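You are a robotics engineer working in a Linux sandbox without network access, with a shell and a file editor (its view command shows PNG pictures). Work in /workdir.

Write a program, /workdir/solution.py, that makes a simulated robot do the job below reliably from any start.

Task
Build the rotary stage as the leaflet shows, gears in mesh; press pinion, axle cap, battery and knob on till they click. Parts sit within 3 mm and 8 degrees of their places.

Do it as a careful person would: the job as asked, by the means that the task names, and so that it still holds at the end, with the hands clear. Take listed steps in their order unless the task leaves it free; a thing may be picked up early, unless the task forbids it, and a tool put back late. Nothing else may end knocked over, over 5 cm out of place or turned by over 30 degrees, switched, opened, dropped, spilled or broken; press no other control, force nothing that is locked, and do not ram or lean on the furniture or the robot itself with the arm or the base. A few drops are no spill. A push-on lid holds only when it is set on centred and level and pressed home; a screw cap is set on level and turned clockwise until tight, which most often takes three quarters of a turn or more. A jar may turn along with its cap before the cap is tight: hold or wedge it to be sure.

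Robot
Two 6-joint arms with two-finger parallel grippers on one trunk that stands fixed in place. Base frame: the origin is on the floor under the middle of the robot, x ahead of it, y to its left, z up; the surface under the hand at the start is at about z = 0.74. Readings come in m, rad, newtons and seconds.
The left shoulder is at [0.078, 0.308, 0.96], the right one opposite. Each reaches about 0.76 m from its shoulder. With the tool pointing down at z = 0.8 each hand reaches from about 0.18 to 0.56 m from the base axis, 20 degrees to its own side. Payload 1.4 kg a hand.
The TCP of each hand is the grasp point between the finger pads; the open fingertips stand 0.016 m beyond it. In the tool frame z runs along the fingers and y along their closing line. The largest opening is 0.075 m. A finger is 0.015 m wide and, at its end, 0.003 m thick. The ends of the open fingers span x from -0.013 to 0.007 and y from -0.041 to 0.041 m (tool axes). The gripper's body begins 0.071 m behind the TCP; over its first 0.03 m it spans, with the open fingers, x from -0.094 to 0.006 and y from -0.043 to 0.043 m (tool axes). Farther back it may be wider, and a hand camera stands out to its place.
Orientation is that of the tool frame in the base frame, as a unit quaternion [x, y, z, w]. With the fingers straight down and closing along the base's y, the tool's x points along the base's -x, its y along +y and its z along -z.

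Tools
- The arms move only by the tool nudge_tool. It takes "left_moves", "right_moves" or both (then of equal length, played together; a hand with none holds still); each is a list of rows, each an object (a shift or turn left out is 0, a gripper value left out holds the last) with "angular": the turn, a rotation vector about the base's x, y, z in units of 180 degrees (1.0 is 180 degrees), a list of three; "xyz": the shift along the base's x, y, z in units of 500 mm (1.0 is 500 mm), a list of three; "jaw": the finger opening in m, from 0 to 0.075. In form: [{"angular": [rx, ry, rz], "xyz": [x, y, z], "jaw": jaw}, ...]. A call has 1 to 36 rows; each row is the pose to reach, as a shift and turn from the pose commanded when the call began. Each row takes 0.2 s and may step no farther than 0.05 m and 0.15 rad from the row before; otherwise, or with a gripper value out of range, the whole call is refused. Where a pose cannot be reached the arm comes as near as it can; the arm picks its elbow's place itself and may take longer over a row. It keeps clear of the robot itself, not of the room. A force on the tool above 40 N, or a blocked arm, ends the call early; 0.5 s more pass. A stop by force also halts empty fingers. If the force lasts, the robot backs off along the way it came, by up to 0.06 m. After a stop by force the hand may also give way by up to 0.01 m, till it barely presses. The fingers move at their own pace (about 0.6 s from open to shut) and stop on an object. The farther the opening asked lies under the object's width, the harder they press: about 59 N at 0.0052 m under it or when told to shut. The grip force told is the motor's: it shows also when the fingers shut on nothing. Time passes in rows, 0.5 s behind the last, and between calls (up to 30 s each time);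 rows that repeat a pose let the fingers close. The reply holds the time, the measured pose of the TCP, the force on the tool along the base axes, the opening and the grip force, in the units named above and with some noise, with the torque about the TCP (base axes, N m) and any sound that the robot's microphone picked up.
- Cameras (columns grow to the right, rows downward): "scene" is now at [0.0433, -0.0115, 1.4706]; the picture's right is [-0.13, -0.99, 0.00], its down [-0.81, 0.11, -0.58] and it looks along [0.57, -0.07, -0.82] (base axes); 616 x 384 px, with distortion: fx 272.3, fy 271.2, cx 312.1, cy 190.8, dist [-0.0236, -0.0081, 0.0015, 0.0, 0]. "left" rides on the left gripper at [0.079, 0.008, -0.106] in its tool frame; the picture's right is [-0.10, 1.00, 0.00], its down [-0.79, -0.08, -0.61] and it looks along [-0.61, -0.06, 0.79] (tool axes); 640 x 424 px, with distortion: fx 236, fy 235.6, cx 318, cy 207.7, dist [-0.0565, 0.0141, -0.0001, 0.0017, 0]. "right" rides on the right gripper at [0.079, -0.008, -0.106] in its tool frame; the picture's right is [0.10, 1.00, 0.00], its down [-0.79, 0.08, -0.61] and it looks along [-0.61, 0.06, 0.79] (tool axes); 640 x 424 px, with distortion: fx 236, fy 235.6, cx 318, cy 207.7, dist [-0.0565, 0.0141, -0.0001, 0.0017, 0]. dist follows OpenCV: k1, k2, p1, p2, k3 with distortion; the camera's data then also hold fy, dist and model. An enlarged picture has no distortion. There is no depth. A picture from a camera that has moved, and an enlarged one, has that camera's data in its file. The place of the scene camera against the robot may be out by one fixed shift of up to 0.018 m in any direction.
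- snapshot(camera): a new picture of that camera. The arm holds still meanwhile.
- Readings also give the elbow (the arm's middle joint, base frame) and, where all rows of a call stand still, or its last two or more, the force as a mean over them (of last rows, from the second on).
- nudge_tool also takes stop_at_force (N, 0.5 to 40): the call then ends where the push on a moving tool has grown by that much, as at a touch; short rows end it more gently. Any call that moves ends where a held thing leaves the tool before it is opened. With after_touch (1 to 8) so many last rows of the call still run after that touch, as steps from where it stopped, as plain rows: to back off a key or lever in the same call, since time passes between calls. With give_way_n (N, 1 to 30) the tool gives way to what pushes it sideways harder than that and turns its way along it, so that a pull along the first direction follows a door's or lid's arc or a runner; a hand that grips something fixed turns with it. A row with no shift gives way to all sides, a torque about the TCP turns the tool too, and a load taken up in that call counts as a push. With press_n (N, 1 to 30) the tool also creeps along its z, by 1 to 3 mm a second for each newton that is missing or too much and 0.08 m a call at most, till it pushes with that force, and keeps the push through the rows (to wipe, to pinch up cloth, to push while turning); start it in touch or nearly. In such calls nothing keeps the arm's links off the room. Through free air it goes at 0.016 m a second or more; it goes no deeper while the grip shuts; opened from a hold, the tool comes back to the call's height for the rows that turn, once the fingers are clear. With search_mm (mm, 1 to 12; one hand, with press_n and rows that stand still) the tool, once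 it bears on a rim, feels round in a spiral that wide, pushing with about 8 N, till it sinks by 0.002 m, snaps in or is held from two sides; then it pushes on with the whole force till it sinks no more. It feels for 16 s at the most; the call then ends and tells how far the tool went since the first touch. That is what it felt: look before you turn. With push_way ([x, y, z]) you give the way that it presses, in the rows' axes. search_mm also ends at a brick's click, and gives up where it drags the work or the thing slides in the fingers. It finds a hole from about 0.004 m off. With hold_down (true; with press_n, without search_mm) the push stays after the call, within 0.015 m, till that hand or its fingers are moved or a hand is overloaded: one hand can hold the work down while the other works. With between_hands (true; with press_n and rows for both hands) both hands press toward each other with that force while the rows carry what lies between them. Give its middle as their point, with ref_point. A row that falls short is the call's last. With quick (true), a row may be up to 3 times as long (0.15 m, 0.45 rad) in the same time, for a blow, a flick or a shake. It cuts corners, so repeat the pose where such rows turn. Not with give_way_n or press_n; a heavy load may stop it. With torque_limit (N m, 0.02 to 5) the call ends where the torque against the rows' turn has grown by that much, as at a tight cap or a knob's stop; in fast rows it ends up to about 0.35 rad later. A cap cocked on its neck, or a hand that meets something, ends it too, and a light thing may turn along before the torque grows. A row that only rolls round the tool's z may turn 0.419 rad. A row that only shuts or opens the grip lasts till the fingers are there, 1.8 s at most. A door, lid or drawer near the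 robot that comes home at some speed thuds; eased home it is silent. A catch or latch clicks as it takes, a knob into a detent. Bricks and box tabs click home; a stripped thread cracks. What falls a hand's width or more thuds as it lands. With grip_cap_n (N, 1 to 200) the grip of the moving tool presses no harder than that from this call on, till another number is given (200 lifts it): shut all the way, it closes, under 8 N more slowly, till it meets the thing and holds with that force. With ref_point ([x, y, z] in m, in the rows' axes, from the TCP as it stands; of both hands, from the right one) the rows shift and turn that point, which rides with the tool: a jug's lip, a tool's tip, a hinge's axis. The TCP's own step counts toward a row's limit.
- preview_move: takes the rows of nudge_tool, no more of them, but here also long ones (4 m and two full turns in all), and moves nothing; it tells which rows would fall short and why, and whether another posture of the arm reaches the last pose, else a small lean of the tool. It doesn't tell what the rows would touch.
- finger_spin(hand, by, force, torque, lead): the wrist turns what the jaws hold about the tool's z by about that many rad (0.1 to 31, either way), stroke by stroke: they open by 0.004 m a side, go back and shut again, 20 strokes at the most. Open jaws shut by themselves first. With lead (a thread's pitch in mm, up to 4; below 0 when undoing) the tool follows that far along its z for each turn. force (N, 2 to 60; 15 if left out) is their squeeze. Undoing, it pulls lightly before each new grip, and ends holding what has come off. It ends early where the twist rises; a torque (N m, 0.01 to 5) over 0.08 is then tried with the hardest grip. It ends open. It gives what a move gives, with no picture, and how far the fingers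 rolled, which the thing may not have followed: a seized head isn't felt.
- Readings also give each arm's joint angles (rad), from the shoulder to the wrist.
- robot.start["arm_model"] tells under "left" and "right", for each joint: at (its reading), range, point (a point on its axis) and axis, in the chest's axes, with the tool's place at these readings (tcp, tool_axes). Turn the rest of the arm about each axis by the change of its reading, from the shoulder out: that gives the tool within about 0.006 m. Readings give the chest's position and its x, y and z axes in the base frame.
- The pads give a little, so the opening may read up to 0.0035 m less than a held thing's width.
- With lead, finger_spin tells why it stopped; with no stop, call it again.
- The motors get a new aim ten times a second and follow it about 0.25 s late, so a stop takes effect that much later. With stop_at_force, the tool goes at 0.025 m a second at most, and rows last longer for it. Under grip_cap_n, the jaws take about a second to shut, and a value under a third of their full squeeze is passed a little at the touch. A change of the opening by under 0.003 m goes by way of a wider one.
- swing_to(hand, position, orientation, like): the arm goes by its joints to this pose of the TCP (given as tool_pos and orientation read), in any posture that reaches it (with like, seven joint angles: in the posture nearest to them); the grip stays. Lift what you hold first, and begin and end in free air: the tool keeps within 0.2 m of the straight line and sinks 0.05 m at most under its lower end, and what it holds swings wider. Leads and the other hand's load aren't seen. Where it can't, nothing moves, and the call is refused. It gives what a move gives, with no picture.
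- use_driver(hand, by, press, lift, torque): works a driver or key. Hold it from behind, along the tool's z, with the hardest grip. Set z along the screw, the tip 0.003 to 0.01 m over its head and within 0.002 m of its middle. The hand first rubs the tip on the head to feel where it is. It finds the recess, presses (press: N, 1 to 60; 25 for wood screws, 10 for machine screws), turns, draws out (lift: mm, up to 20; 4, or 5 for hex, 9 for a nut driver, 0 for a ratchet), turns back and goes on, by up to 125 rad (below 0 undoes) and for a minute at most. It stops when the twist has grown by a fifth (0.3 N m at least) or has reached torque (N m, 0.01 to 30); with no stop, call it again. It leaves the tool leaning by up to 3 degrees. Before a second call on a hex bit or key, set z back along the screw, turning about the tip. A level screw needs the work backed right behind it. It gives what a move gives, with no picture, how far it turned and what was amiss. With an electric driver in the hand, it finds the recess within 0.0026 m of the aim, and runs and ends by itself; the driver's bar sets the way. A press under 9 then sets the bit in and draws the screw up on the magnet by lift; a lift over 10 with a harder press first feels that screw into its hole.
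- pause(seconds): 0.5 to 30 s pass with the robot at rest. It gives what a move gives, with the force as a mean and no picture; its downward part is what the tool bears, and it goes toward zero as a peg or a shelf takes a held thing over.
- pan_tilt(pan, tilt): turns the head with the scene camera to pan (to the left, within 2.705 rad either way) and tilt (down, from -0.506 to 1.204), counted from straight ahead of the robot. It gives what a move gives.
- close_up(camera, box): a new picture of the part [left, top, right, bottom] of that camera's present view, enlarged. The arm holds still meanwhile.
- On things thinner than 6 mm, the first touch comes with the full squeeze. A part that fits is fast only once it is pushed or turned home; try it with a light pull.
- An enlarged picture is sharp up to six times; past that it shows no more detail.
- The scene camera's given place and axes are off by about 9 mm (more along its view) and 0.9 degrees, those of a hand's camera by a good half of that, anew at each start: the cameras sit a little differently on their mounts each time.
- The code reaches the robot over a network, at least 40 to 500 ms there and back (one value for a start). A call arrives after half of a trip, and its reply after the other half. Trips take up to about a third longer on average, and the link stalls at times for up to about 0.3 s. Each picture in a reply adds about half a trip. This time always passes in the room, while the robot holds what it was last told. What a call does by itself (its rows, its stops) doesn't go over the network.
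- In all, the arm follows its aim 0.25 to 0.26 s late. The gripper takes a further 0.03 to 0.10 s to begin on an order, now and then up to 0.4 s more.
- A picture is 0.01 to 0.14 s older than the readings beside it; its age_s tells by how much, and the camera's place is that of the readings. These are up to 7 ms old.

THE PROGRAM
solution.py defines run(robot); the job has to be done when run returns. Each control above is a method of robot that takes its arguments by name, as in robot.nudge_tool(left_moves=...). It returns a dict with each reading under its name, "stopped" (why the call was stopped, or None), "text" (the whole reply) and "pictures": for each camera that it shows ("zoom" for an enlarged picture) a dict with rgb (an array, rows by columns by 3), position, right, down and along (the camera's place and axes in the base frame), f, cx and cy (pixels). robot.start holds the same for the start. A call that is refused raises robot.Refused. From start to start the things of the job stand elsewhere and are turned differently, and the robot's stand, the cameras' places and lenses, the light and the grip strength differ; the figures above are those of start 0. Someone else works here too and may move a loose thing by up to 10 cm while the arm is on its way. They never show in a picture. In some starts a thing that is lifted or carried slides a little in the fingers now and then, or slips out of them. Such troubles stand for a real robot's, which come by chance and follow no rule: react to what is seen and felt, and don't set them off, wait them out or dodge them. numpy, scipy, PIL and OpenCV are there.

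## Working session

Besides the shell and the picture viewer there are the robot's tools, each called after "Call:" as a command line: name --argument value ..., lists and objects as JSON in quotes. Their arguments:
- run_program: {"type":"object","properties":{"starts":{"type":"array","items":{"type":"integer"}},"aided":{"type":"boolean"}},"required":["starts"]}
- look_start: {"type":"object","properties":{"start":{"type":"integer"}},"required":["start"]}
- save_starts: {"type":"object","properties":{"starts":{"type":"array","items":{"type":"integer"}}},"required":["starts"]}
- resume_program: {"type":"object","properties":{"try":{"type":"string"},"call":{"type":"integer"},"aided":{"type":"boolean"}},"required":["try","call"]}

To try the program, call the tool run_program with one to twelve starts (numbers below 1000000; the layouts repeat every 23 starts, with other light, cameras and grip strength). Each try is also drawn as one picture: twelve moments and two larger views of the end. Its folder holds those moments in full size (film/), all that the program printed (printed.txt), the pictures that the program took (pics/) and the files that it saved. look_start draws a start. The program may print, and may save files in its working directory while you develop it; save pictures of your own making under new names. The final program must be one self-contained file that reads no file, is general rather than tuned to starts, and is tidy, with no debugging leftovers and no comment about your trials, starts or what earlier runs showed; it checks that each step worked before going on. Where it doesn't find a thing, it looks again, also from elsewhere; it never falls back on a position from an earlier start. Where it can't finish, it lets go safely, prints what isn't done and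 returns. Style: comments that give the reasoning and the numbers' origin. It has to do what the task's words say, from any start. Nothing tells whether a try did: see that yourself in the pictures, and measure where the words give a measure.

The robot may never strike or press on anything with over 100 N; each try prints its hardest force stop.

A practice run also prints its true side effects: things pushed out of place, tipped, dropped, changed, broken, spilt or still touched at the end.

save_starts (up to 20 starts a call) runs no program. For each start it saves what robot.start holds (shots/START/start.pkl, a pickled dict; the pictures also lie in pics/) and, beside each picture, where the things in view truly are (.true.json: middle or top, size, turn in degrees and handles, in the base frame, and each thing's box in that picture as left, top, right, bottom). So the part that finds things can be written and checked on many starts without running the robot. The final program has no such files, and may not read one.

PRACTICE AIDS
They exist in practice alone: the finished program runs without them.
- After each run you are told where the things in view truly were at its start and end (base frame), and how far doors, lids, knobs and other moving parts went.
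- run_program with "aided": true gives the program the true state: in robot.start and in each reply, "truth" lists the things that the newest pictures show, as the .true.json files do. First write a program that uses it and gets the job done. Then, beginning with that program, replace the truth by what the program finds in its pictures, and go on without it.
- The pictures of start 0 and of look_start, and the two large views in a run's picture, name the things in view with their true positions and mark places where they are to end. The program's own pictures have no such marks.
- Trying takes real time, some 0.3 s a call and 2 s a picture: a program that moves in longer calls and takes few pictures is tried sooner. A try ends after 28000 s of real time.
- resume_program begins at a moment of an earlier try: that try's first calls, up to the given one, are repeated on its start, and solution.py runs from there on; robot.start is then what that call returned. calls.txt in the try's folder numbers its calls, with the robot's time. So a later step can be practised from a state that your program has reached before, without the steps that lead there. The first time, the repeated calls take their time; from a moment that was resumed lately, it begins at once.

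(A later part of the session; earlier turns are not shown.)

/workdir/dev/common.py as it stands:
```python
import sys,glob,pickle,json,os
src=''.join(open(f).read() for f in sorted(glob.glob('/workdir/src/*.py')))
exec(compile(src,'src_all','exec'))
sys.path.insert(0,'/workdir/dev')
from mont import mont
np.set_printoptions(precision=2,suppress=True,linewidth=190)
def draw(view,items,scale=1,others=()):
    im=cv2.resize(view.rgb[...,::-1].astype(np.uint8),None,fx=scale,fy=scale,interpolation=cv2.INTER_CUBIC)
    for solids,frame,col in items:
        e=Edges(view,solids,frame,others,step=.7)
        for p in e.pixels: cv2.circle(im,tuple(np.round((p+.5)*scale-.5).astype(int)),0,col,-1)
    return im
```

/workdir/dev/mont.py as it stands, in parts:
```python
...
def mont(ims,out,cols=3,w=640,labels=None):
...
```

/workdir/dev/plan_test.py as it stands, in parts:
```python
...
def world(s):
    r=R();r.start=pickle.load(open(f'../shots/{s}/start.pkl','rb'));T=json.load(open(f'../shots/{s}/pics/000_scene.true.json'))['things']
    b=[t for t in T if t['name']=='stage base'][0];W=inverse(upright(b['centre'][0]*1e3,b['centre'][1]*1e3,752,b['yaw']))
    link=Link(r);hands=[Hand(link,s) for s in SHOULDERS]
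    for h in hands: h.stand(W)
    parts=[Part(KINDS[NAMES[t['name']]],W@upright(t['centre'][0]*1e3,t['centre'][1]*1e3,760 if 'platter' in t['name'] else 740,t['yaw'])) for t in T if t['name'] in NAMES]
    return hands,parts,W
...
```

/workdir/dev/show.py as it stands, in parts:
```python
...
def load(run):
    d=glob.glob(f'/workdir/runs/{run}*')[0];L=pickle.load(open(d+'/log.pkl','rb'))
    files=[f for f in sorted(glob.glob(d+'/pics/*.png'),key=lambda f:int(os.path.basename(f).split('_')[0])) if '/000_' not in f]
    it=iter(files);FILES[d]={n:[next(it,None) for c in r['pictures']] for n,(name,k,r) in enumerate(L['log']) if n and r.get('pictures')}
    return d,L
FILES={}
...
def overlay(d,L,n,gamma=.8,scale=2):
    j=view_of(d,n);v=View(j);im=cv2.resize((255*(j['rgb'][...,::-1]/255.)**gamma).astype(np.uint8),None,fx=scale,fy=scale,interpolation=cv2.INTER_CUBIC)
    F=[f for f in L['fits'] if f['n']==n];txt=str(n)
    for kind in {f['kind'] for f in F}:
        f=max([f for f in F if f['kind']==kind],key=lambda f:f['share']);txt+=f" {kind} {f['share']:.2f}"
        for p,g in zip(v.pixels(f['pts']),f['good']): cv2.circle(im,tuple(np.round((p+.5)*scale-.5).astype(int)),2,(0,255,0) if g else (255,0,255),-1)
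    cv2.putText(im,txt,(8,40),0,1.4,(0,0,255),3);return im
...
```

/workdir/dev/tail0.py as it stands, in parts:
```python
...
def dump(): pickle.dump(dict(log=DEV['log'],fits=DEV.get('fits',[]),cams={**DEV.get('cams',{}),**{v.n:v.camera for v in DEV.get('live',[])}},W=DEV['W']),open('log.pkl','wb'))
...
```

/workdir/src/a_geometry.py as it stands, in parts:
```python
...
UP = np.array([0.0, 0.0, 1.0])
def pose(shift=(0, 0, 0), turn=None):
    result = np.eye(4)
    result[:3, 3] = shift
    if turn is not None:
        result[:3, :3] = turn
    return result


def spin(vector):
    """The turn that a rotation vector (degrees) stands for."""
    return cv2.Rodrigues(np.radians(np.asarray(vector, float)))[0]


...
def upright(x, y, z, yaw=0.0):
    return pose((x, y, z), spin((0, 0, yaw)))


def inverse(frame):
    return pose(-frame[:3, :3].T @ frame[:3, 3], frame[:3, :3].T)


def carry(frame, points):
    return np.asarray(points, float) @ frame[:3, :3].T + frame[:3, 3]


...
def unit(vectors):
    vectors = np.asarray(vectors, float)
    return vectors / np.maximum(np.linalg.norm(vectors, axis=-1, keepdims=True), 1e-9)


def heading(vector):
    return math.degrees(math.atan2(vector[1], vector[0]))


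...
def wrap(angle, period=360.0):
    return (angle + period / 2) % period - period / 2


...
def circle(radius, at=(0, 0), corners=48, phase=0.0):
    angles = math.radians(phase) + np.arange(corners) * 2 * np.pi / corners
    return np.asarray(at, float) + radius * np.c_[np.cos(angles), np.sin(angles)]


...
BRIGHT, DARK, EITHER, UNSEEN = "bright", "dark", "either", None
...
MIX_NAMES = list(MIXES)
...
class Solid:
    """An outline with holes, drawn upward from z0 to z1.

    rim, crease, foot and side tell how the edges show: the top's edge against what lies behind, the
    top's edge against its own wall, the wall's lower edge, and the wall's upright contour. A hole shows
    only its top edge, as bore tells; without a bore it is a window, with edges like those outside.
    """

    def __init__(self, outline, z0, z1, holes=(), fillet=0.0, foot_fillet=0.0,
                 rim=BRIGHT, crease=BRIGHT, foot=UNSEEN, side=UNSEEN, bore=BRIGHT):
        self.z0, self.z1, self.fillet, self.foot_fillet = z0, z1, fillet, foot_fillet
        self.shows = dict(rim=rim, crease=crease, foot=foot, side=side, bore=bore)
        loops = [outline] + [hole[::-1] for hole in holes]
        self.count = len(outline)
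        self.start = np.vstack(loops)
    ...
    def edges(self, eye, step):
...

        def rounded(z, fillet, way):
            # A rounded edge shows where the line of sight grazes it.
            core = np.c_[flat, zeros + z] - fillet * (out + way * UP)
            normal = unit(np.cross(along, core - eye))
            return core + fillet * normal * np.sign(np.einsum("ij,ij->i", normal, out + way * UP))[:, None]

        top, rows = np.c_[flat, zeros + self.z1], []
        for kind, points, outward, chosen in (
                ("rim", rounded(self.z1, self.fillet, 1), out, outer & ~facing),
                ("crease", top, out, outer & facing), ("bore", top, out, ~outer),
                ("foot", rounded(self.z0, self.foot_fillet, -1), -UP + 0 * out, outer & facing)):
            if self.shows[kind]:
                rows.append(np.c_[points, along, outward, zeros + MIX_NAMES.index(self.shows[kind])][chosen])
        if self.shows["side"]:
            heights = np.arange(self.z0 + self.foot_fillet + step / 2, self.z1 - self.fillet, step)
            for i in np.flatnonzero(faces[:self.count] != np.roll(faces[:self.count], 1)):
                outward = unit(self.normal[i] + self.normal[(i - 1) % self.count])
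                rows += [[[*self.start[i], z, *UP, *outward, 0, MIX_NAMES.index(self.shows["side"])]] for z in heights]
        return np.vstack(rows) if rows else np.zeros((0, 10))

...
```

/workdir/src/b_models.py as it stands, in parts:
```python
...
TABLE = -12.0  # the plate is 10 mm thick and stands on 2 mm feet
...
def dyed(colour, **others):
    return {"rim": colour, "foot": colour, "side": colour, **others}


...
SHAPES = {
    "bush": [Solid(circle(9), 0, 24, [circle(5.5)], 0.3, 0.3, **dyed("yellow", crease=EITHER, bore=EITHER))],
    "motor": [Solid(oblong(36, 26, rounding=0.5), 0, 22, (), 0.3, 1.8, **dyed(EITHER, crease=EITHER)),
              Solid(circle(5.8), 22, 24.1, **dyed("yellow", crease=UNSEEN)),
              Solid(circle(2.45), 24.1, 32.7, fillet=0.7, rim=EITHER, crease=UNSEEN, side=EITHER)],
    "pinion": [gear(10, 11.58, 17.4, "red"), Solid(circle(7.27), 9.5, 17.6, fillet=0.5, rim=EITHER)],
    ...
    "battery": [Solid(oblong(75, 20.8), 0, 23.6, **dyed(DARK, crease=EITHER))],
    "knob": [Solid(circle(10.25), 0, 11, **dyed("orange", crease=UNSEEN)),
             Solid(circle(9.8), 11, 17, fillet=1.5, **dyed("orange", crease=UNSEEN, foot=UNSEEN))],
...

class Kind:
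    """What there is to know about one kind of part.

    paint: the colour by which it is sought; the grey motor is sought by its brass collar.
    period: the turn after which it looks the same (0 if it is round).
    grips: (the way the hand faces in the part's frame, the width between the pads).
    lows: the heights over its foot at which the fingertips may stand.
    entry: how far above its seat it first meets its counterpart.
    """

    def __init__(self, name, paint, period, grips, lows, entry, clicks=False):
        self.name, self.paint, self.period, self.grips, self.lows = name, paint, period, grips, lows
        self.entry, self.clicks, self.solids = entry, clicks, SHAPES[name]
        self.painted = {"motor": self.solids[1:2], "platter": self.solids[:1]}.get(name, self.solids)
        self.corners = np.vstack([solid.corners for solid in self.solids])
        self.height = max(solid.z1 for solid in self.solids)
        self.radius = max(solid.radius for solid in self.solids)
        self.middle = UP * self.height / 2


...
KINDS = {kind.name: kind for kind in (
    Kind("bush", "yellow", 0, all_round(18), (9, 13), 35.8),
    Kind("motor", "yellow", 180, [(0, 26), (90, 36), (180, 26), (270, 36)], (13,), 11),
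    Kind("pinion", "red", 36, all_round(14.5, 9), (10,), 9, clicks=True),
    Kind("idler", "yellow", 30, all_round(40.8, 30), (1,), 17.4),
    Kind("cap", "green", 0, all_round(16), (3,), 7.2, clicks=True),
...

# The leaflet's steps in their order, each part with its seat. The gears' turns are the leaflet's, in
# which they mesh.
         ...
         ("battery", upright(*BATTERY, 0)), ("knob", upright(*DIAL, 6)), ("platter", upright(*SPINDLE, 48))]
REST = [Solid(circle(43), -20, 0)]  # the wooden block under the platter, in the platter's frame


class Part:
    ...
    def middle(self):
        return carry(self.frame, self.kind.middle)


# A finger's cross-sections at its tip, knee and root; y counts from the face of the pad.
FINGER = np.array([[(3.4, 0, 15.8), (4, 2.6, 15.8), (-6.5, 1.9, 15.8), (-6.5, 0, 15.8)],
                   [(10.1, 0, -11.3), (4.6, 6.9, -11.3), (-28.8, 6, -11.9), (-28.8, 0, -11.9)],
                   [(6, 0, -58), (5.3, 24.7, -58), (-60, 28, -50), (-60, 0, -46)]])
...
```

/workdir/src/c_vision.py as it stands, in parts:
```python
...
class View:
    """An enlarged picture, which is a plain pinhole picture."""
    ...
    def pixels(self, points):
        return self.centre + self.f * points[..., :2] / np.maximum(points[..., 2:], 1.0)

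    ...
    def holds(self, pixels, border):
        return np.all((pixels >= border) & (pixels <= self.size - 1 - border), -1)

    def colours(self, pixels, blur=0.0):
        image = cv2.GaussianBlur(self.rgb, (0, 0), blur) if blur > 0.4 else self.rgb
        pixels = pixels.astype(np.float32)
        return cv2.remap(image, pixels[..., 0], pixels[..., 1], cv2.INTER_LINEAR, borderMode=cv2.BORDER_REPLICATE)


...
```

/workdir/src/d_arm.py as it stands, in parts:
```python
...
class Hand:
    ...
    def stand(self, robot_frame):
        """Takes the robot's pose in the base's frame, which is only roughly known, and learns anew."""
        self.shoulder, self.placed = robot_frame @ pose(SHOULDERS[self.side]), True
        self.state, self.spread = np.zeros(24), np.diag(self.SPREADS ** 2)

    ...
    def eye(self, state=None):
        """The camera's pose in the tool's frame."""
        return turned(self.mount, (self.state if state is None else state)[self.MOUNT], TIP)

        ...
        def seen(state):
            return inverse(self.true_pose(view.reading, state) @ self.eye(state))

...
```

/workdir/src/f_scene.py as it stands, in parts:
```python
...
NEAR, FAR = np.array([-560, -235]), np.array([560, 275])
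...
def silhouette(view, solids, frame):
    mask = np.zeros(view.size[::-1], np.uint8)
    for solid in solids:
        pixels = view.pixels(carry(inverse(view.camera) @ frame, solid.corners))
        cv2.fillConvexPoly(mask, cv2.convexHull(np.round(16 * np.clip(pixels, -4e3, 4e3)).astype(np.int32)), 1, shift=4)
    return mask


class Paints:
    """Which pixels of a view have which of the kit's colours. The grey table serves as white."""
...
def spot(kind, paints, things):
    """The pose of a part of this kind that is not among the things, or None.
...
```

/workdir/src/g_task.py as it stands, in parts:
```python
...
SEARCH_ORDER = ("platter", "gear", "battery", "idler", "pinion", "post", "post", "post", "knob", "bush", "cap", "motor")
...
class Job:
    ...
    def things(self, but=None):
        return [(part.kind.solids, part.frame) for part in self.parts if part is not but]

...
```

```bash
cd /workdir && for d in runs/010_* runs/012_*; do echo "$d: $(grep 'survey' $d/notes.txt | awk -F']' '{n=substr($1,2)+0; if(n>12) print}' | cut -c1-70 | tr '\n' ';')"; done; grep -n -B12 "TROUBLE" runs/012_start59/notes.txt | cut -c1-150;  grep -n -B11 "TROUBLE" runs/012_start57/notes.txt | cut -c1-150; cat > dev/t4.py <<'E'
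from plan_test import *
np.set_printoptions(precision=0)
D={}
for s in range(23):
    hands,parts,W=world(s)
    D.setdefault('robot',[]).append([*W[:2,3],heading(W[:3,0])])
    for p in parts: D.setdefault(p.kind.name,[]).append([*p.frame[:2,3],wrap(heading(p.frame[:3,0]))])
for k,v in D.items():
    v=np.array(v);print(k,'x',np.percentile(v[:,0],[0,25,50,75,100]),'y',np.percentile(v[:,1],[0,25,50,75,100]),'yaw',np.percentile(v[:,2],[0,25,50,75,100]))
E
cd dev; python3 t4.py
```

```text
runs/010_start47: [360]   survey post [-352.4 -154.2  -12.4] yaw 0 lean 0;
runs/010_start50: [494]   survey post [-324.3 -131.9  -12.5] yaw 0 lean 0;[614]   survey post [-337.6 -115.4  -12. ] yaw 0 lean 0;
runs/010_start52: 
runs/010_start54: [79]   survey motor [ 178.8 -154.6  -12. ] yaw -1 lean 0;
runs/012_start55: 
runs/012_start57: 
runs/012_start59: 
runs/012_start60: [272]   survey battery [-257.7  -97.7  -12. ] yaw 7 lean 0;[348]   survey battery [ 240.  -119.2  -12.7] yaw 95 lean 1;
runs/012_start62: 
runs/012_start63: 
runs/012_start64: [426]   survey battery [242.7 -98.7 -11.6] yaw 153 lean 2;
runs/012_start65: 
72-[99] right taught [ 4.7 -2.9 -4.9 -1.   1.6  0.5 -1.6 -0.2  1.6  0.   0.2  0.1  0.   0.   0.  -0.3 -0.4 -0. ] mount [-1.9  5.   1.9]
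73-[101]   locate pinion 0.90 moved [  2.  -13.2  -2.9] yaw 16.1
74-[101] pinion right tilt 50 cost 2.0 goal [62.5 -2.2 24. ] angles [20.3 73.8 35.2 19.3 -2.4 -3.8]
75-[103]   locate pinion 0.88 moved [-0.6 -2.1  0.4] yaw 16.1
76-[103]   miss [ 0.1 -3.8 -9.7] push 0.8
77-[105]   locate pinion 0.83 moved [-1.2 -0.4  0.3] yaw 16.0
78-[105]   miss [-1.8 -2.1 -0.7] push 2.3
79-[107]   locate pinion 0.82 moved [-0.6 -0.5  0.6] yaw 17.8
80-[107]   miss [-1.4 -2.2  1.2] push -0.3
81-[109]   locate pinion 0.85 moved [-0.5 -2.3  0.5] yaw 20.2
82-[109]   miss [-0.6 -2.8  1.6] push -0.1
83-[111]   gripped 20.8 55.0
84:[111] TROUBLE the pinion is not in the fingers as it should be 
48-[54]       truth-est [0. 0. 0.] tilt 0 yaw -157.0
49-[64]   locate motor 0.82 moved [0.2 0.  0.1] yaw -47.6
50-[64] motor left tilt 27 cost 0.3 goal [62.5 -2.2  0. ] angles [-49.3  59.6  50.8  38.8  -1.4   4.4]
51-[66]   locate motor 0.94 moved [-0.4  0.2  0.5] yaw -48.1
52-[66]   miss [ -0.    0.7 -20.7] push 1.9
53-[68]   locate motor 0.93 moved [ 1.1  0.6 -0.3] yaw -48.1
54-[68]   miss [ 2.  -0.3 -1.3] push 1.0
55-[70]   locate motor 0.91 moved [ 0.7 -2.2 -0. ] yaw -48.2
56-[70]   miss [-0.9 -2.8  0.3] push 0.1
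57-[72]   locate motor 0.89 moved [0.7 0.9 1.2] yaw -48.2
58-[72]   miss [2.7 1.6 5.1] push -2.5
59:[73] TROUBLE the left arm falls short of the motor 
robot x [-305.  -55.   45.   95.  295.] y [-618. -468. -468. -468. -368.] yaw [ 45.  90.  90.  90. 135.]
post x [-417. -337. -210.  -95.  147.] y [-185. -146. -118.  -64.  170.] yaw [-179. -108.    5.   88.  171.]
bush x [-445. -294. -153. -101.  106.] y [-158. -130.  -91.   82.  180.] yaw [-152. -107.  -25.   16.  178.]
motor x [-173.  -12.  125.  220.  378.] y [-170. -139.  -55.    8.  194.] yaw [-172.  -98.   -3.   80.  168.]
idler x [ 27. 187. 228. 323. 401.] y [-139.  -87.  -42.  151.  237.] yaw [-177.  -94.   36.  124.  176.]
gear x [167. 186. 207. 288. 368.] y [-84.  82. 120. 154. 242.] yaw [-179.  -98.  -71.   52.  174.]
platter x [-274. -253. -240. -230. -224.] y [-25.  50.  61.  74.  90.] yaw [-12.  -2.   9.  12.  24.]
pinion x [-28. 183. 245. 322. 363.] y [-149.  -91.    9.   64.  191.] yaw [-164. -112.  -16.   36.  154.]
cap x [-186.   52.  146.  254.  363.] y [-163. -141. -108.   -4.  221.] yaw [-146.  -86.   36.  102.  137.]
battery x [ 29. 234. 284. 306. 371.] y [-155.  -78.   25.  102.  229.] yaw [-174. -102.   -5.   81.  171.]
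knob x [-159.  124.  183.  223.  317.] y [-160. -129.  -67.   13.  189.] yaw [-179. -136.  -32.   58.  135.]
```

```bash
cd /workdir && grep -n -E "not found|survey" runs/012_start60/notes.txt | cut -c1-90 | tr '\n' ';'; cd dev; python3 show.py 012_start60 2 700 269 270 271 272
```

```text
2:[8]   not found: battery;3:[8]   survey platter [-264.3  -24.9    8.7] yaw -5 lean 0;4:[8]   survey gear [188.4  56.7 -12.6] yaw -5 lean 1;5:[8]   survey idler [347.3 238.6 -12.2] yaw 15 lean 0;6:[8]   survey pinion [309.9  95.9 -12.1] yaw -19 lean 0;7:[8]   survey post [-411.   -70.4  -12.7] yaw 0 lean 0;8:[8]   survey post [-276.5 -145.3  -12.5] yaw 0 lean 0;9:[8]   survey post [-112.6 -174.8  -12.4] yaw 0 lean 0;10:[8]   survey knob [138.2 -66.7 -12. ] yaw 0 lean 0;11:[8]   survey bush [-95.  136.2 -12.4] yaw 0 lean 1;12:[8]   survey cap [313.7  43.3 -12.3] yaw 0 lean 0;13:[8]   survey motor [ 378.3 -110.1  -11.7] yaw 0 lean 0;41:[53]   not found: battery;63:[92]   not found: battery;88:[125]   not found: battery;91:[135]   not found: battery;120:[169]   not found: battery;151:[205]   not found: battery;181:[240]   not found: battery;206:[272]   survey battery [-257.7  -97.7  -12. ] yaw 7 lean 0;235:[308]   not found: battery;264:[343]   not found: battery;266:[348]   survey battery [ 240.  -119.2  -12.7] yaw 95 lean 1;
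```

View /workdir/pics/m.png

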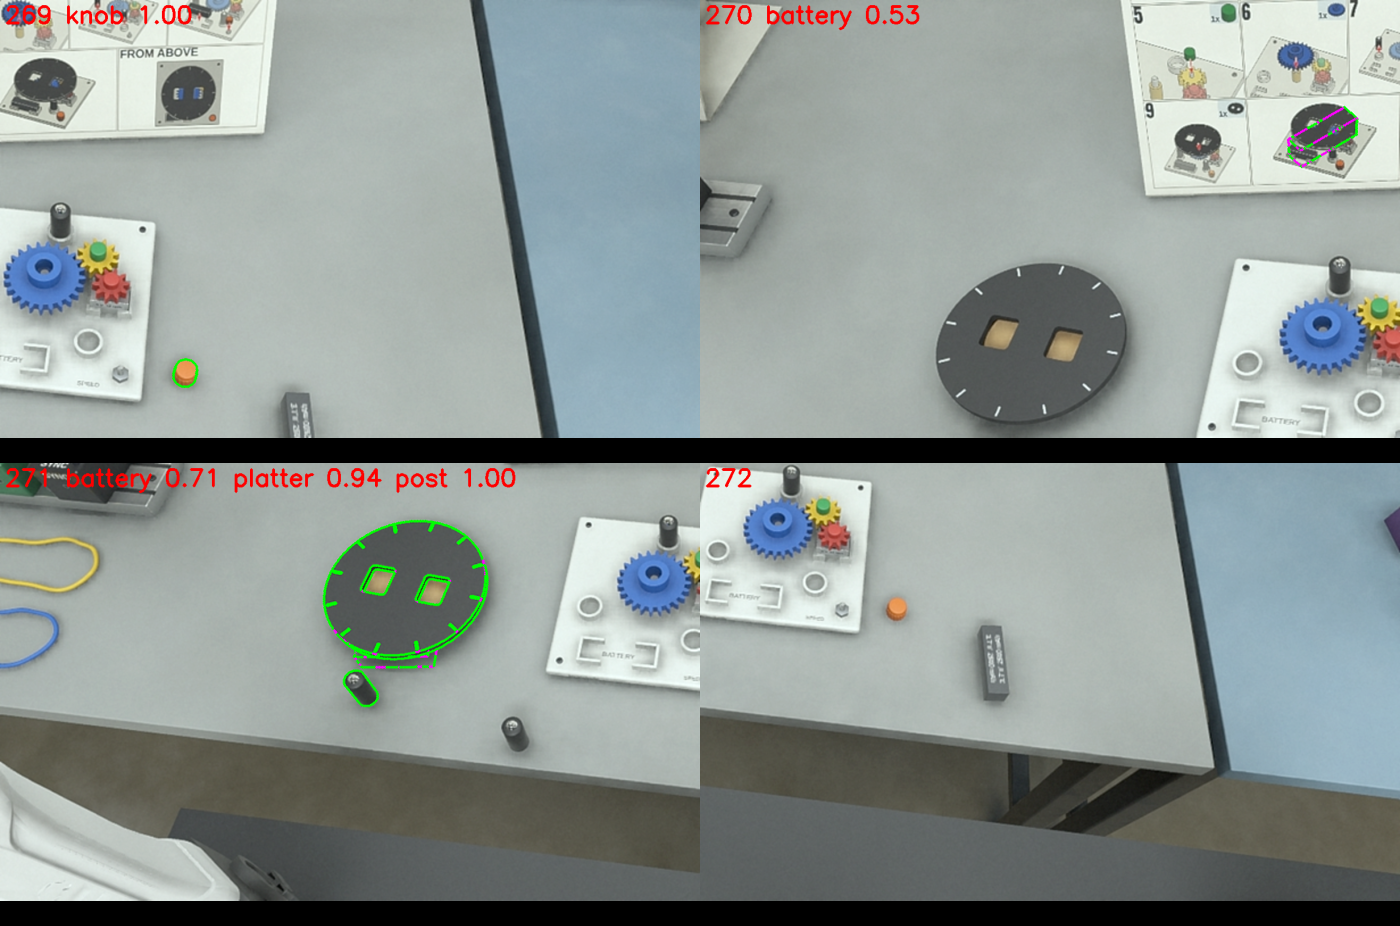

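```bash
cd /workdir && grep -E "locate" runs/012_start63/notes.txt | awk '{print $1,$3}' | tr '\n' ' '; cd dev; cat > t5.py <<'E'
from show import *
ims=[]
for run,ns in (('012_start64',(410,412,429,431,365,366)),):
    d,L=load(run)
    for n in ns:
        if n in FILES[d]: ims.append(overlay(d,L,n,scale=1) if n>364 and n<368 else cv2.imread(FILES[d][n][0]))
import re
d,L=load('012_start63');seen=set()
for l in open(d+'/notes.txt'):
    m=re.match(r'\[(\d+)\]\s+locate (\w+)',l)
    if m and m[2] not in seen and m[2] in('motor','pinion','idler','cap','knob','post','gear'):
        seen.add(m[2]);ims.append(cv2.imread(FILES[d][int(m[1])+2][0]))
mont(ims,'/workdir/pics/m.png',4,400)
E
python3 t5.py
```

```text
[18] bush [20] bush [22] bush [53] motor [55] motor [57] motor [59] motor [61] motor [101] pinion [103] pinion [105] pinion [135] idler [137] idler [139] idler [141] idler [169] cap [171] cap [173] cap [202] gear [204] gear [206] gear [235] post [237] post [239] post [291] post [293] post [295] post [324] post [326] post [328] post [330] post [332] post [359] battery [361] battery [363] battery [392] knob [394] knob [396] knob [398] knob [400] knob [432] platter [434] platter [436] platter 
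```

View /workdir/pics/m.png

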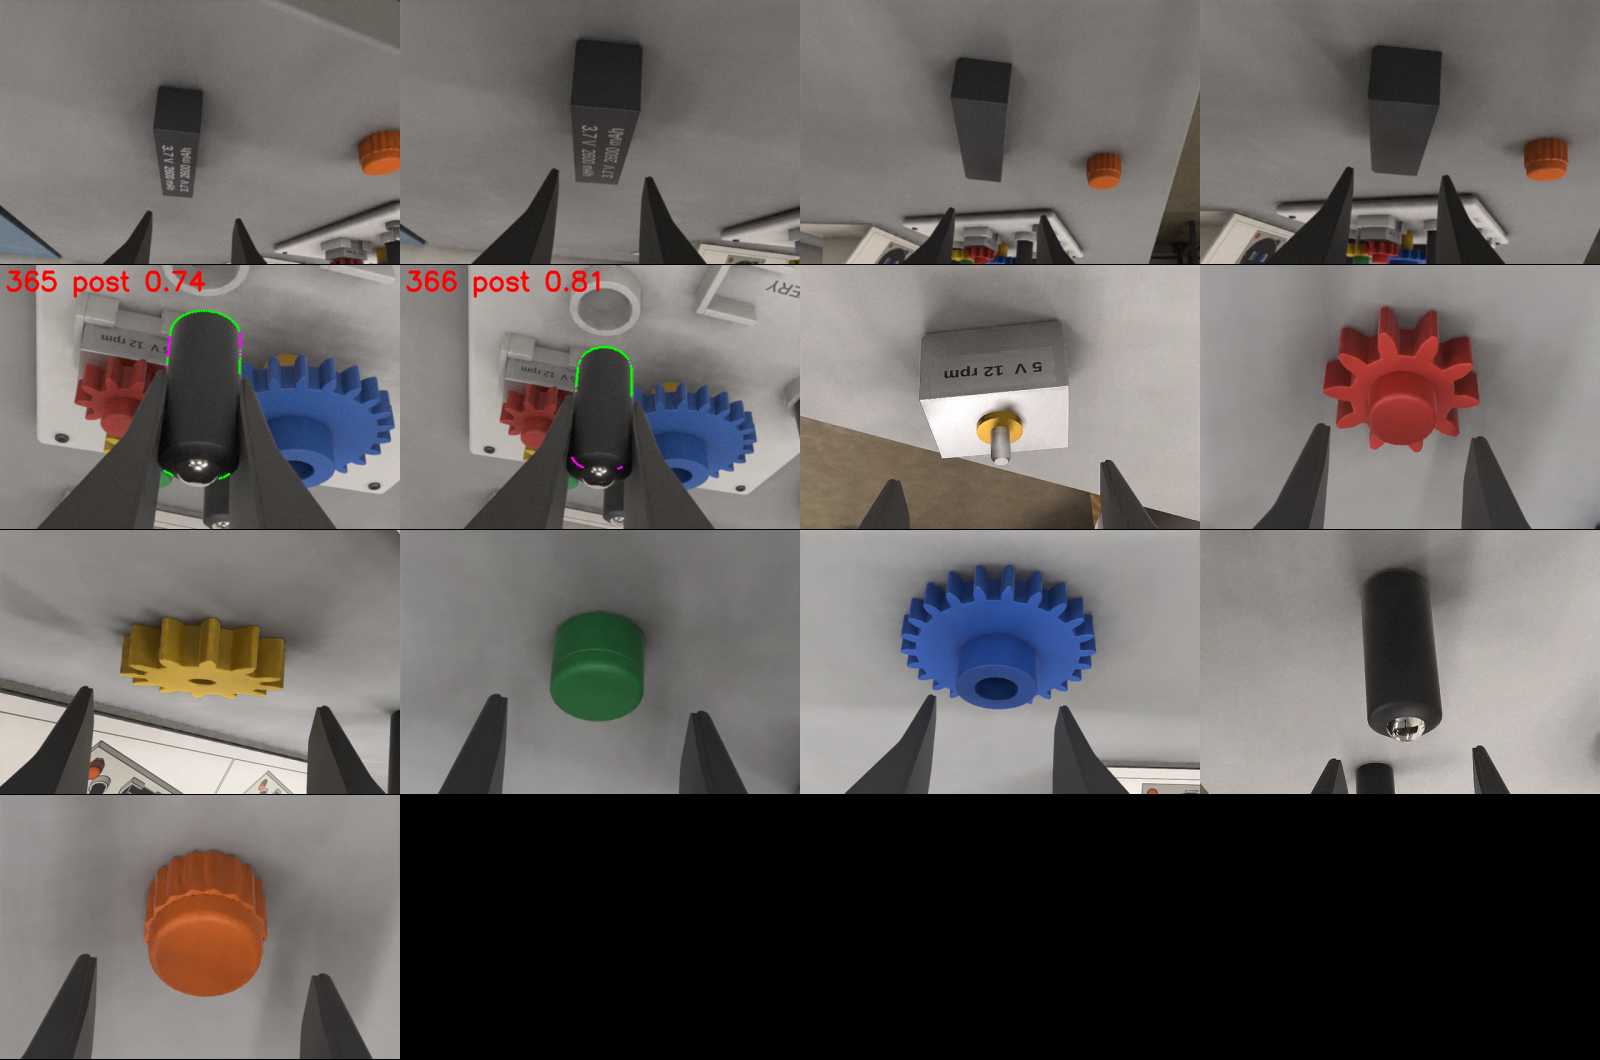

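```bash
cd /workdir/dev; cat > t5.py <<'E'
from show import *
d,L=load('012_start64')
ims=[overlay(d,L,n,gamma=.55,scale=2)[60:800,250:950] for n in (365,380,243)]
mont(ims,'/workdir/pics/m.png',3,520)
for n in (365,366,380):
    print(n,[(round(f['share'],2),round(f['found'])) for f in L['fits'] if f['n']==n])
E
python3 t5.py
```

```text
365 [(np.float64(0.74), 46)]
366 [(np.float64(0.73), 46), (np.float64(0.81), 54), (np.float64(0.73), 46), (np.float64(0.72), 46), (np.float64(0.71), 45), (np.float64(0.73), 46)]
380 [(np.float64(1.0), 62)]
```

View /workdir/pics/m.png

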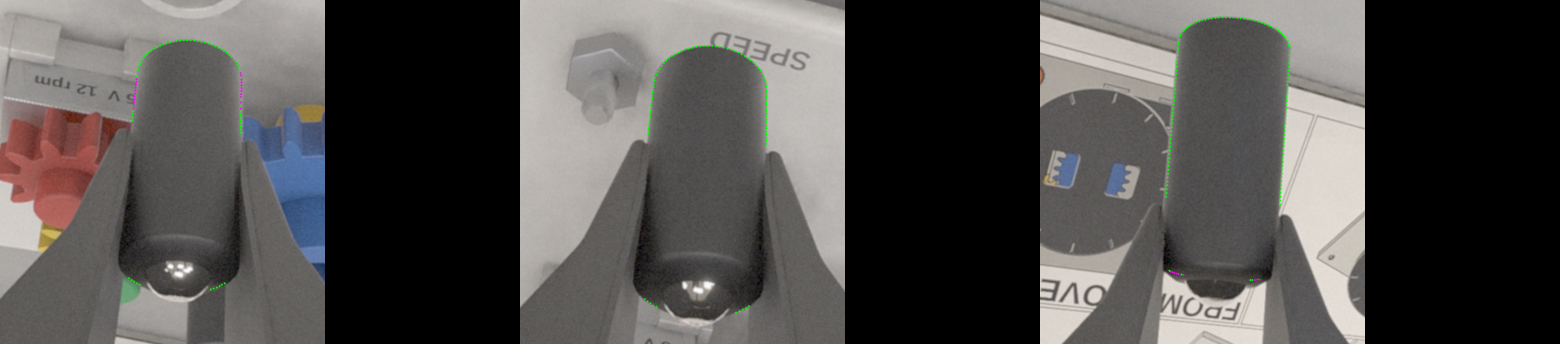

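```bash
cd /workdir && cp -r src src_012 && cd dev && cat > mkset.py <<'E'
"""collects first surveys (head tiles + truth) of all aided runs into surveys.pkl"""
from show import *
NAMES={'roller post':'post','brass bush':'bush','gear motor':'motor','yellow idler gear':'idler','blue drive gear':'gear','stage platter':'platter','red pinion':'pinion','axle cap':'cap','stage battery':'battery','speed knob':'knob'}
S=[]
for dd in sorted(glob.glob('/workdir/runs/0*')):
    name=os.path.basename(dd)
    if int(name[:3])<8 or not os.path.exists(dd+'/log.pkl'): continue
    try: d,L=load(name)
    except Exception as e: print(name,e);continue
    log=L['log'];sc=[n for n,(c,k,r) in enumerate(log) if c=='close_up' and k['camera']=='scene']
    if int(name[:3])<10: info=log[-1][2];W=info['W'];cam=info['camera'];ns=(5,6,7,8)
    else:
        W=L['W']
        if W is None or len(sc)<6: continue
        ns=sc[2:6];cam=L['cams'][ns[0]]
    T={}
    for n in ns:
        for t in log[n][2].get('truth',[]):
            if t['name'] in NAMES: T[t['name']+str(np.round(t['centre'],2))]=(NAMES[t['name']],carry(W,1e3*np.array(t['centre'])),t['yaw']+heading(W[:3,0]))
    S.append(dict(name=name,files=[FILES[d][n][0] for n in ns],cam=cam,truth=list(T.values())))
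pickle.dump(S,open('surveys.pkl','wb'));print(len(S),[len(s['truth']) for s in S])
E
python3 mkset.py; cat > det_test.py <<'E'
from show import *
import time
def read(f):
    j=json.load(open(f[:-4]+'.json'));j['rgb']=cv2.imread(f)[...,::-1].copy();return View(j)
def views(s):
    V=[read(f) for f in s['files']]
    for v in V: v.camera=s['cam'];v.height_doubt=.7
    return V
S=pickle.load(open('surveys.pkl','rb'))
if __name__=='__main__':
  for s in S[int(sys.argv[1])::int(sys.argv[2])]:
    t0=time.time();P=[Paints(v) for v in views(s)];things=[];out=[]
    for name in SEARCH_ORDER:
        k=KINDS[name];g=spot(k,P,things)
        if g is None: out.append(name+' MISSING');continue
        things.append((k.solids,g));e=min([np.linalg.norm((g[:3,3]-c)[:2]) for n,c,y in s['truth'] if n==name],default=-1)
        if e>4 or e<0: out.append(f'{name} {e:.0f}')
    print(s['name'],f'{time.time()-t0:.0f}s',out,'ghosts',[n for n in KINDS if spot(KINDS[n],P,things) is not None],flush=True)
E
cat > t6.py <<'E'
from det_test import *
# lightness of battery faces, posts, and of shadows, relative to the table
for s in S:
    out=[]
    for v in views(s):
        table = np.stack([*np.meshgrid(*np.linspace(NEAR, FAR, 60).T), np.full((60, 60), TABLE)], -1)
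        px = v.pixels(carry(inverse(v.camera), table[np.abs(table[..., :2]).max(-1) > 110]));px=px[v.holds(px,0)];grey=np.median(v.colours(px[None])[0],0)
        light=(v.rgb/grey).max(-1)
        for n,c,y in s['truth']:
            if n in('battery','platter'):
                f=upright(c[0],c[1],TABLE+20*(n=='platter'),y);m=silhouette(v,KINDS[n].painted,f)
                if v.holds(v.pixels(carry(inverse(v.camera),c)),45):
                    ring=cv2.dilate(m,np.ones((13,13)))-cv2.dilate(m,np.ones((5,5)))
                    out.append(f"{n[:3]} {np.percentile(light[m>0],[25,50,75]).round(2)} ring {np.percentile(light[ring>0],[10,50]).round(2)}")
    print(s['name'][4:],' | '.join(dict((o[:3],o) for o in out).values()))
E
python3 t6.py
```

```text
28 [12, 12, 12, 12, 12, 12, 12, 12, 12, 12, 12, 12, 12, 12, 12, 12, 12, 12, 12, 12, 12, 12, 12, 12, 12, 12, 12, 12]
start23 bat [0.44 0.56 0.7 ] ring [0.8  0.89] | pla [0.44 0.45 0.45] ring [0.35 0.92]
start24 pla [0.42 0.43 0.44] ring [0.47 0.87] | bat [0.36 0.58 0.67] ring [0.74 0.88]
start25 bat [0.33 0.42 0.53] ring [0.77 0.88] | pla [0.42 0.44 0.45] ring [0.53 0.89]
start26 bat [0.34 0.5  0.61] ring [0.78 0.89] | pla [0.44 0.45 0.46] ring [0.55 0.89]
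start27 bat [0.28 0.53 0.61] ring [0.75 0.91] | pla [0.43 0.44 0.46] ring [0.47 0.79]
start28 bat [0.29 0.39 0.53] ring [0.78 0.93] | pla [0.42 0.44 0.45] ring [0.44 0.86]
start29 bat [0.46 0.54 0.64] ring [0.8  0.91] | pla [0.44 0.45 0.46] ring [0.54 0.77]
start30 bat [0.38 0.51 0.59] ring [0.76 0.9 ] | pla [0.42 0.43 0.44] ring [0.46 0.88]
start31 bat [0.33 0.49 0.6 ] ring [0.78 0.89] | pla [0.41 0.42 0.43] ring [0.39 0.84]
start33 bat [0.24 0.45 0.61] ring [0.75 0.91] | pla [0.43 0.44 0.46] ring [0.32 0.9 ]
start35 bat [0.44 0.54 0.65] ring [0.7  0.83] | pla [0.43 0.45 0.46] ring [0.61 0.87]
start36 bat [0.31 0.53 0.66] ring [0.8  0.95] | pla [0.46 0.47 0.49] ring [0.65 0.94]
start38 bat [0.35 0.52 0.71] ring [0.82 0.93] | pla [0.41 0.43 0.45] ring [0.46 0.88]
start41 pla [0.43 0.44 0.45] ring [0.42 0.71] | bat [0.31 0.51 0.59] ring [0.66 0.87]
start44 bat [0.28 0.42 0.55] ring [0.78 0.91] | pla [0.42 0.43 0.44] ring [0.42 0.85]
start45 bat [0.38 0.52 0.64] ring [0.79 0.9 ] | pla [0.43 0.44 0.45] ring [0.48 0.84]
start47 pla [0.41 0.43 0.44] ring [0.44 0.89] | bat [0.35 0.61 0.7 ] ring [0.75 0.9 ]
start50 pla [0.44 0.45 0.46] ring [0.51 0.91] | bat [0.29 0.53 0.62] ring [0.76 0.91]
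start52 bat [0.38 0.53 0.64] ring [0.76 0.93] | pla [0.43 0.44 0.45] ring [0.43 0.89]
start54 bat [0.31 0.45 0.62] ring [0.81 0.94] | pla [0.4  0.42 0.43] ring [0.4  0.73]
start55 pla [0.43 0.44 0.45] ring [0.49 0.79] | bat [0.54 0.57 0.71] ring [0.67 0.79]
start57 bat [0.46 0.5  0.63] ring [0.72 0.84] | pla [0.42 0.43 0.45] ring [0.42 0.85]
start59 bat [0.3  0.5  0.63] ring [0.79 0.95] | pla [0.54 0.55 0.57] ring [0.7 1.1]
start60 pla [0.42 0.44 0.45] ring [0.51 0.88] | bat [0.54 0.6  0.72] ring [0.78 0.91]
start62 bat [0.41 0.52 0.62] ring [0.75 0.91] | pla [0.42 0.43 0.45] ring [0.46 0.83]
start63 bat [0.52 0.56 0.68] ring [0.74 0.85] | pla [0.43 0.44 0.45] ring [0.47 0.89]
start64 pla [0.43 0.44 0.45] ring [0.5  0.79] | bat [0.34 0.48 0.59] ring [0.65 0.86]
start65 bat [0.34 0.44 0.55] ring [0.77 0.87] | pla [0.44 0.44 0.46] ring [0.52 0.76]
```

```bash
cd /workdir && python3 - <<'E'
import re
p='src/a_geometry.py';s=open(p).read()
old=s[s.index("        def rounded(z, fillet, way):"):s.index('        if self.shows["side"]:')]
new='''        rows = []
        for contour, z, fillet, way in (("rim", self.z1, self.fillet, 1), ("foot", self.z0, self.foot_fillet, -1)):
            # A rounded edge shows where the line of sight grazes it.
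            sharp = np.c_[flat, zeros + z]
            core = sharp - fillet * (out + way * UP)
            normal = unit(np.cross(along, core - eye))
            grazed = core + fillet * normal * np.sign(np.einsum("ij,ij->i", normal, out + way * UP))[:, None]
            if (eye[2] - z) * way > 0:
                kinds = [(contour, grazed, out, outer & ~facing), ("crease", sharp, out, outer & facing),
                         ("bore", sharp, out, ~outer)]
            else:
                kinds = [(contour, grazed, way * UP + 0 * out, outer & facing)]
            rows += [np.c_[points, along, outward, zeros + MIX_NAMES.index(self.shows[kind])][chosen]
                     for kind, points, outward, chosen in kinds if self.shows[kind]]
'''
s=s.replace(old,new)
s=s.replace('''    rim, crease, foot and side tell how the edges show: the top's edge against what lies behind, the
    top's edge against its own wall, the wall's lower edge, and the wall's upright contour. A hole shows
    only its top edge, as bore tells; without a bore it is a window, with edges like those outside.
''','''    rim, foot, side and crease tell how the edges show: those of the top, the bottom and the wall against
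    what lies behind, and that of an end against its own wall. A hole shows only its nearer edge, as
    bore tells; without a bore it is a window, with edges like those outside.
''')
open(p,'w').write(s)

p='src/b_models.py';s=open(p).read()
s=s.replace('''[Solid(circle(10.25), 0, 11, **dyed("orange", crease=UNSEEN)),''','''[Solid(circle(10.25), 0, 11, **dyed("orange", rim=UNSEEN, crease=UNSEEN)),''')
old=s[s.index("class Kind:"):s.index("# The leaflet's steps")]
new='''# The turns that take an upright part to the other postures in which it can come to rest.
ON_SIDE, ON_END, INVERTED = (90, 0, 0), (0, 90, 0), (180, 0, 0)


def patch(length, width, z):
    """Points all over an oblong about the z axis."""
    return np.array(list(itertools.product(np.linspace(-length, length, 25) / 2, np.linspace(-width, width, 11) / 2, [z])))


class Kind:
    """What there is to know about one kind of part.

    paint: the colour by which it is sought; the grey motor is sought by its brass collar.
    period: the turn after which it looks the same (0 if it is round).
    grips: (the way the hand faces in the part's frame, the width between the pads).
    lows: the heights over its foot at which the fingertips may stand.
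    entry: how far above its seat it first meets its counterpart.
    topples: its other postures, leaving out those that are as good as upright.
    mark: where a label or a bore tells one face from the opposite one.
    press: where a fingertip can drag it without tipping it, as (radius, height).
    """

    def __init__(self, name, paint, period, grips, lows, entry, topples=(), mark=None, press=None, clicks=False):
        self.name, self.paint, self.period, self.grips, self.lows = name, paint, period, grips, lows
        self.entry, self.mark, self.press, self.clicks, self.solids = entry, mark, press, clicks, SHAPES[name]
        self.painted = {"motor": self.solids[1:2], "platter": self.solids[:1]}.get(name, self.solids)
        self.corners = np.vstack([solid.corners for solid in self.solids])
        self.height = max(solid.z1 for solid in self.solids)
        self.middle = UP * self.solids[0].z1 / 2
        self.size = max(self.solids[0].radius, self.height / 2)
        self.rests = [pose(turn=spin(turn)) @ pose(-self.middle) for turn in [(0, 0, 0), *topples]]
        self.rests = [pose(-UP * carry(rest, self.corners)[:, 2].min()) @ rest for rest in self.rests]

    def yaws(self, rest, step):
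        """The turns, some step apart, in which a posture looks different."""
        period = self.period if abs(rest[2, 2]) > 0.9 else 360
        return np.arange(0, period, min(step, period / 6)) if period else [0]


KINDS = {kind.name: kind for kind in (
    Kind("bush", "yellow", 0, [(0, 18)], (9, 13), 35.8, [ON_END]),
    Kind("motor", "yellow", 180, [(0, 26), (90, 36)], (14,), 11, [ON_SIDE, ON_END], press=(9.5, 22)),
    Kind("pinion", "red", 36, [(90, 34.8)], (2, 4), 9, [ON_END, INVERTED], press=(0, 17.6), clicks=True),
    Kind("idler", "yellow", 30, [(0, 40.8)], (2, 4), 17.4, [ON_END], press=(9, 9.5)),
    Kind("cap", "green", 0, [(0, 16)], (3,), 7.2, [ON_END, INVERTED], patch(9, 9, 0), (0, 11.7), clicks=True),
    Kind("gear", "blue", 15, [(0, 32)], (13,), 11.8, press=(25, 9.5)),
    Kind("post", DARK, 0, [(0, 20)], (18, 24, 29), 10, [ON_END]),
    Kind("battery", DARK, 180, [(0, 21)], (13,), 9, [ON_SIDE, ON_END, INVERTED], patch(40, 13, 23.6), (0, 23.6),
         clicks=True),
    Kind("knob", "orange", 0, [(0, 21)], (4,), 10.2, [ON_END, INVERTED], patch(9, 9, 0), (0, 17), clicks=True),
    Kind("platter", DARK, 180, [(90, 34.2)], (0.5,), 8.4, press=(0, 7.9)))}

'''
s=s.replace(old,new)
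s=s.replace('''REST = [Solid(circle(43), -20, 0)]  # the wooden block under the platter, in the platter's frame
''','''BLOCK = 20.0  # the height of the wooden block on which the platter is laid out
''')
s=s.replace('''        return carry(self.frame, self.kind.middle)
''','''        return carry(self.frame, self.kind.middle)

    @property
    def top(self):
        return carry(self.frame, self.kind.corners)[:, 2].max()
''')
open(p,'w').write(s)
E
grep -n "kind.middle\|kind.radius\|\.radius" src/*.py | cut -c1-170
```

```text
src/a_geometry.py:125:        self.radius = np.linalg.norm(outline - self.middle, axis=1).max()
src/a_geometry.py:176:        hidden = (enter < leave) & (np.linalg.norm(a + nearest[:, None] * d - self.middle, axis=1) < self.radius)
src/b_models.py:94:        self.size = max(self.solids[0].radius, self.height / 2)
src/b_models.py:132:        return carry(self.frame, self.kind.middle)
src/d_arm.py:264:        size, others = max(kind.radius, kind.height / 2), self.in_the_way(1.0, load=False)
src/d_arm.py:270:        view = self.look(carry(self.tool @ self.held, kind.middle), size + 9)
src/d_arm.py:273:            view = self.look(carry(self.tool @ self.held, kind.middle) - 8 * UP, size + 18)
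src/e_plan.py:127:        relief, room = Relief(self.things, np.zeros(3)), self.kind.radius + 14
src/f_scene.py:98:    return [turned(frame, UP * yaw, carry(frame, kind.middle)) for yaw in (np.arange(-span / 2, span / 2, min(9, span / 6)) if span else [0])]
src/f_scene.py:118:            share, frame = fit_part(view, kind, trials, others, 4 + kind.radius / 4, view.height_doubt)
src/g_task.py:99:        view = hand.look(part.middle, max(kind.radius, kind.height / 2) + reach + 4)
```

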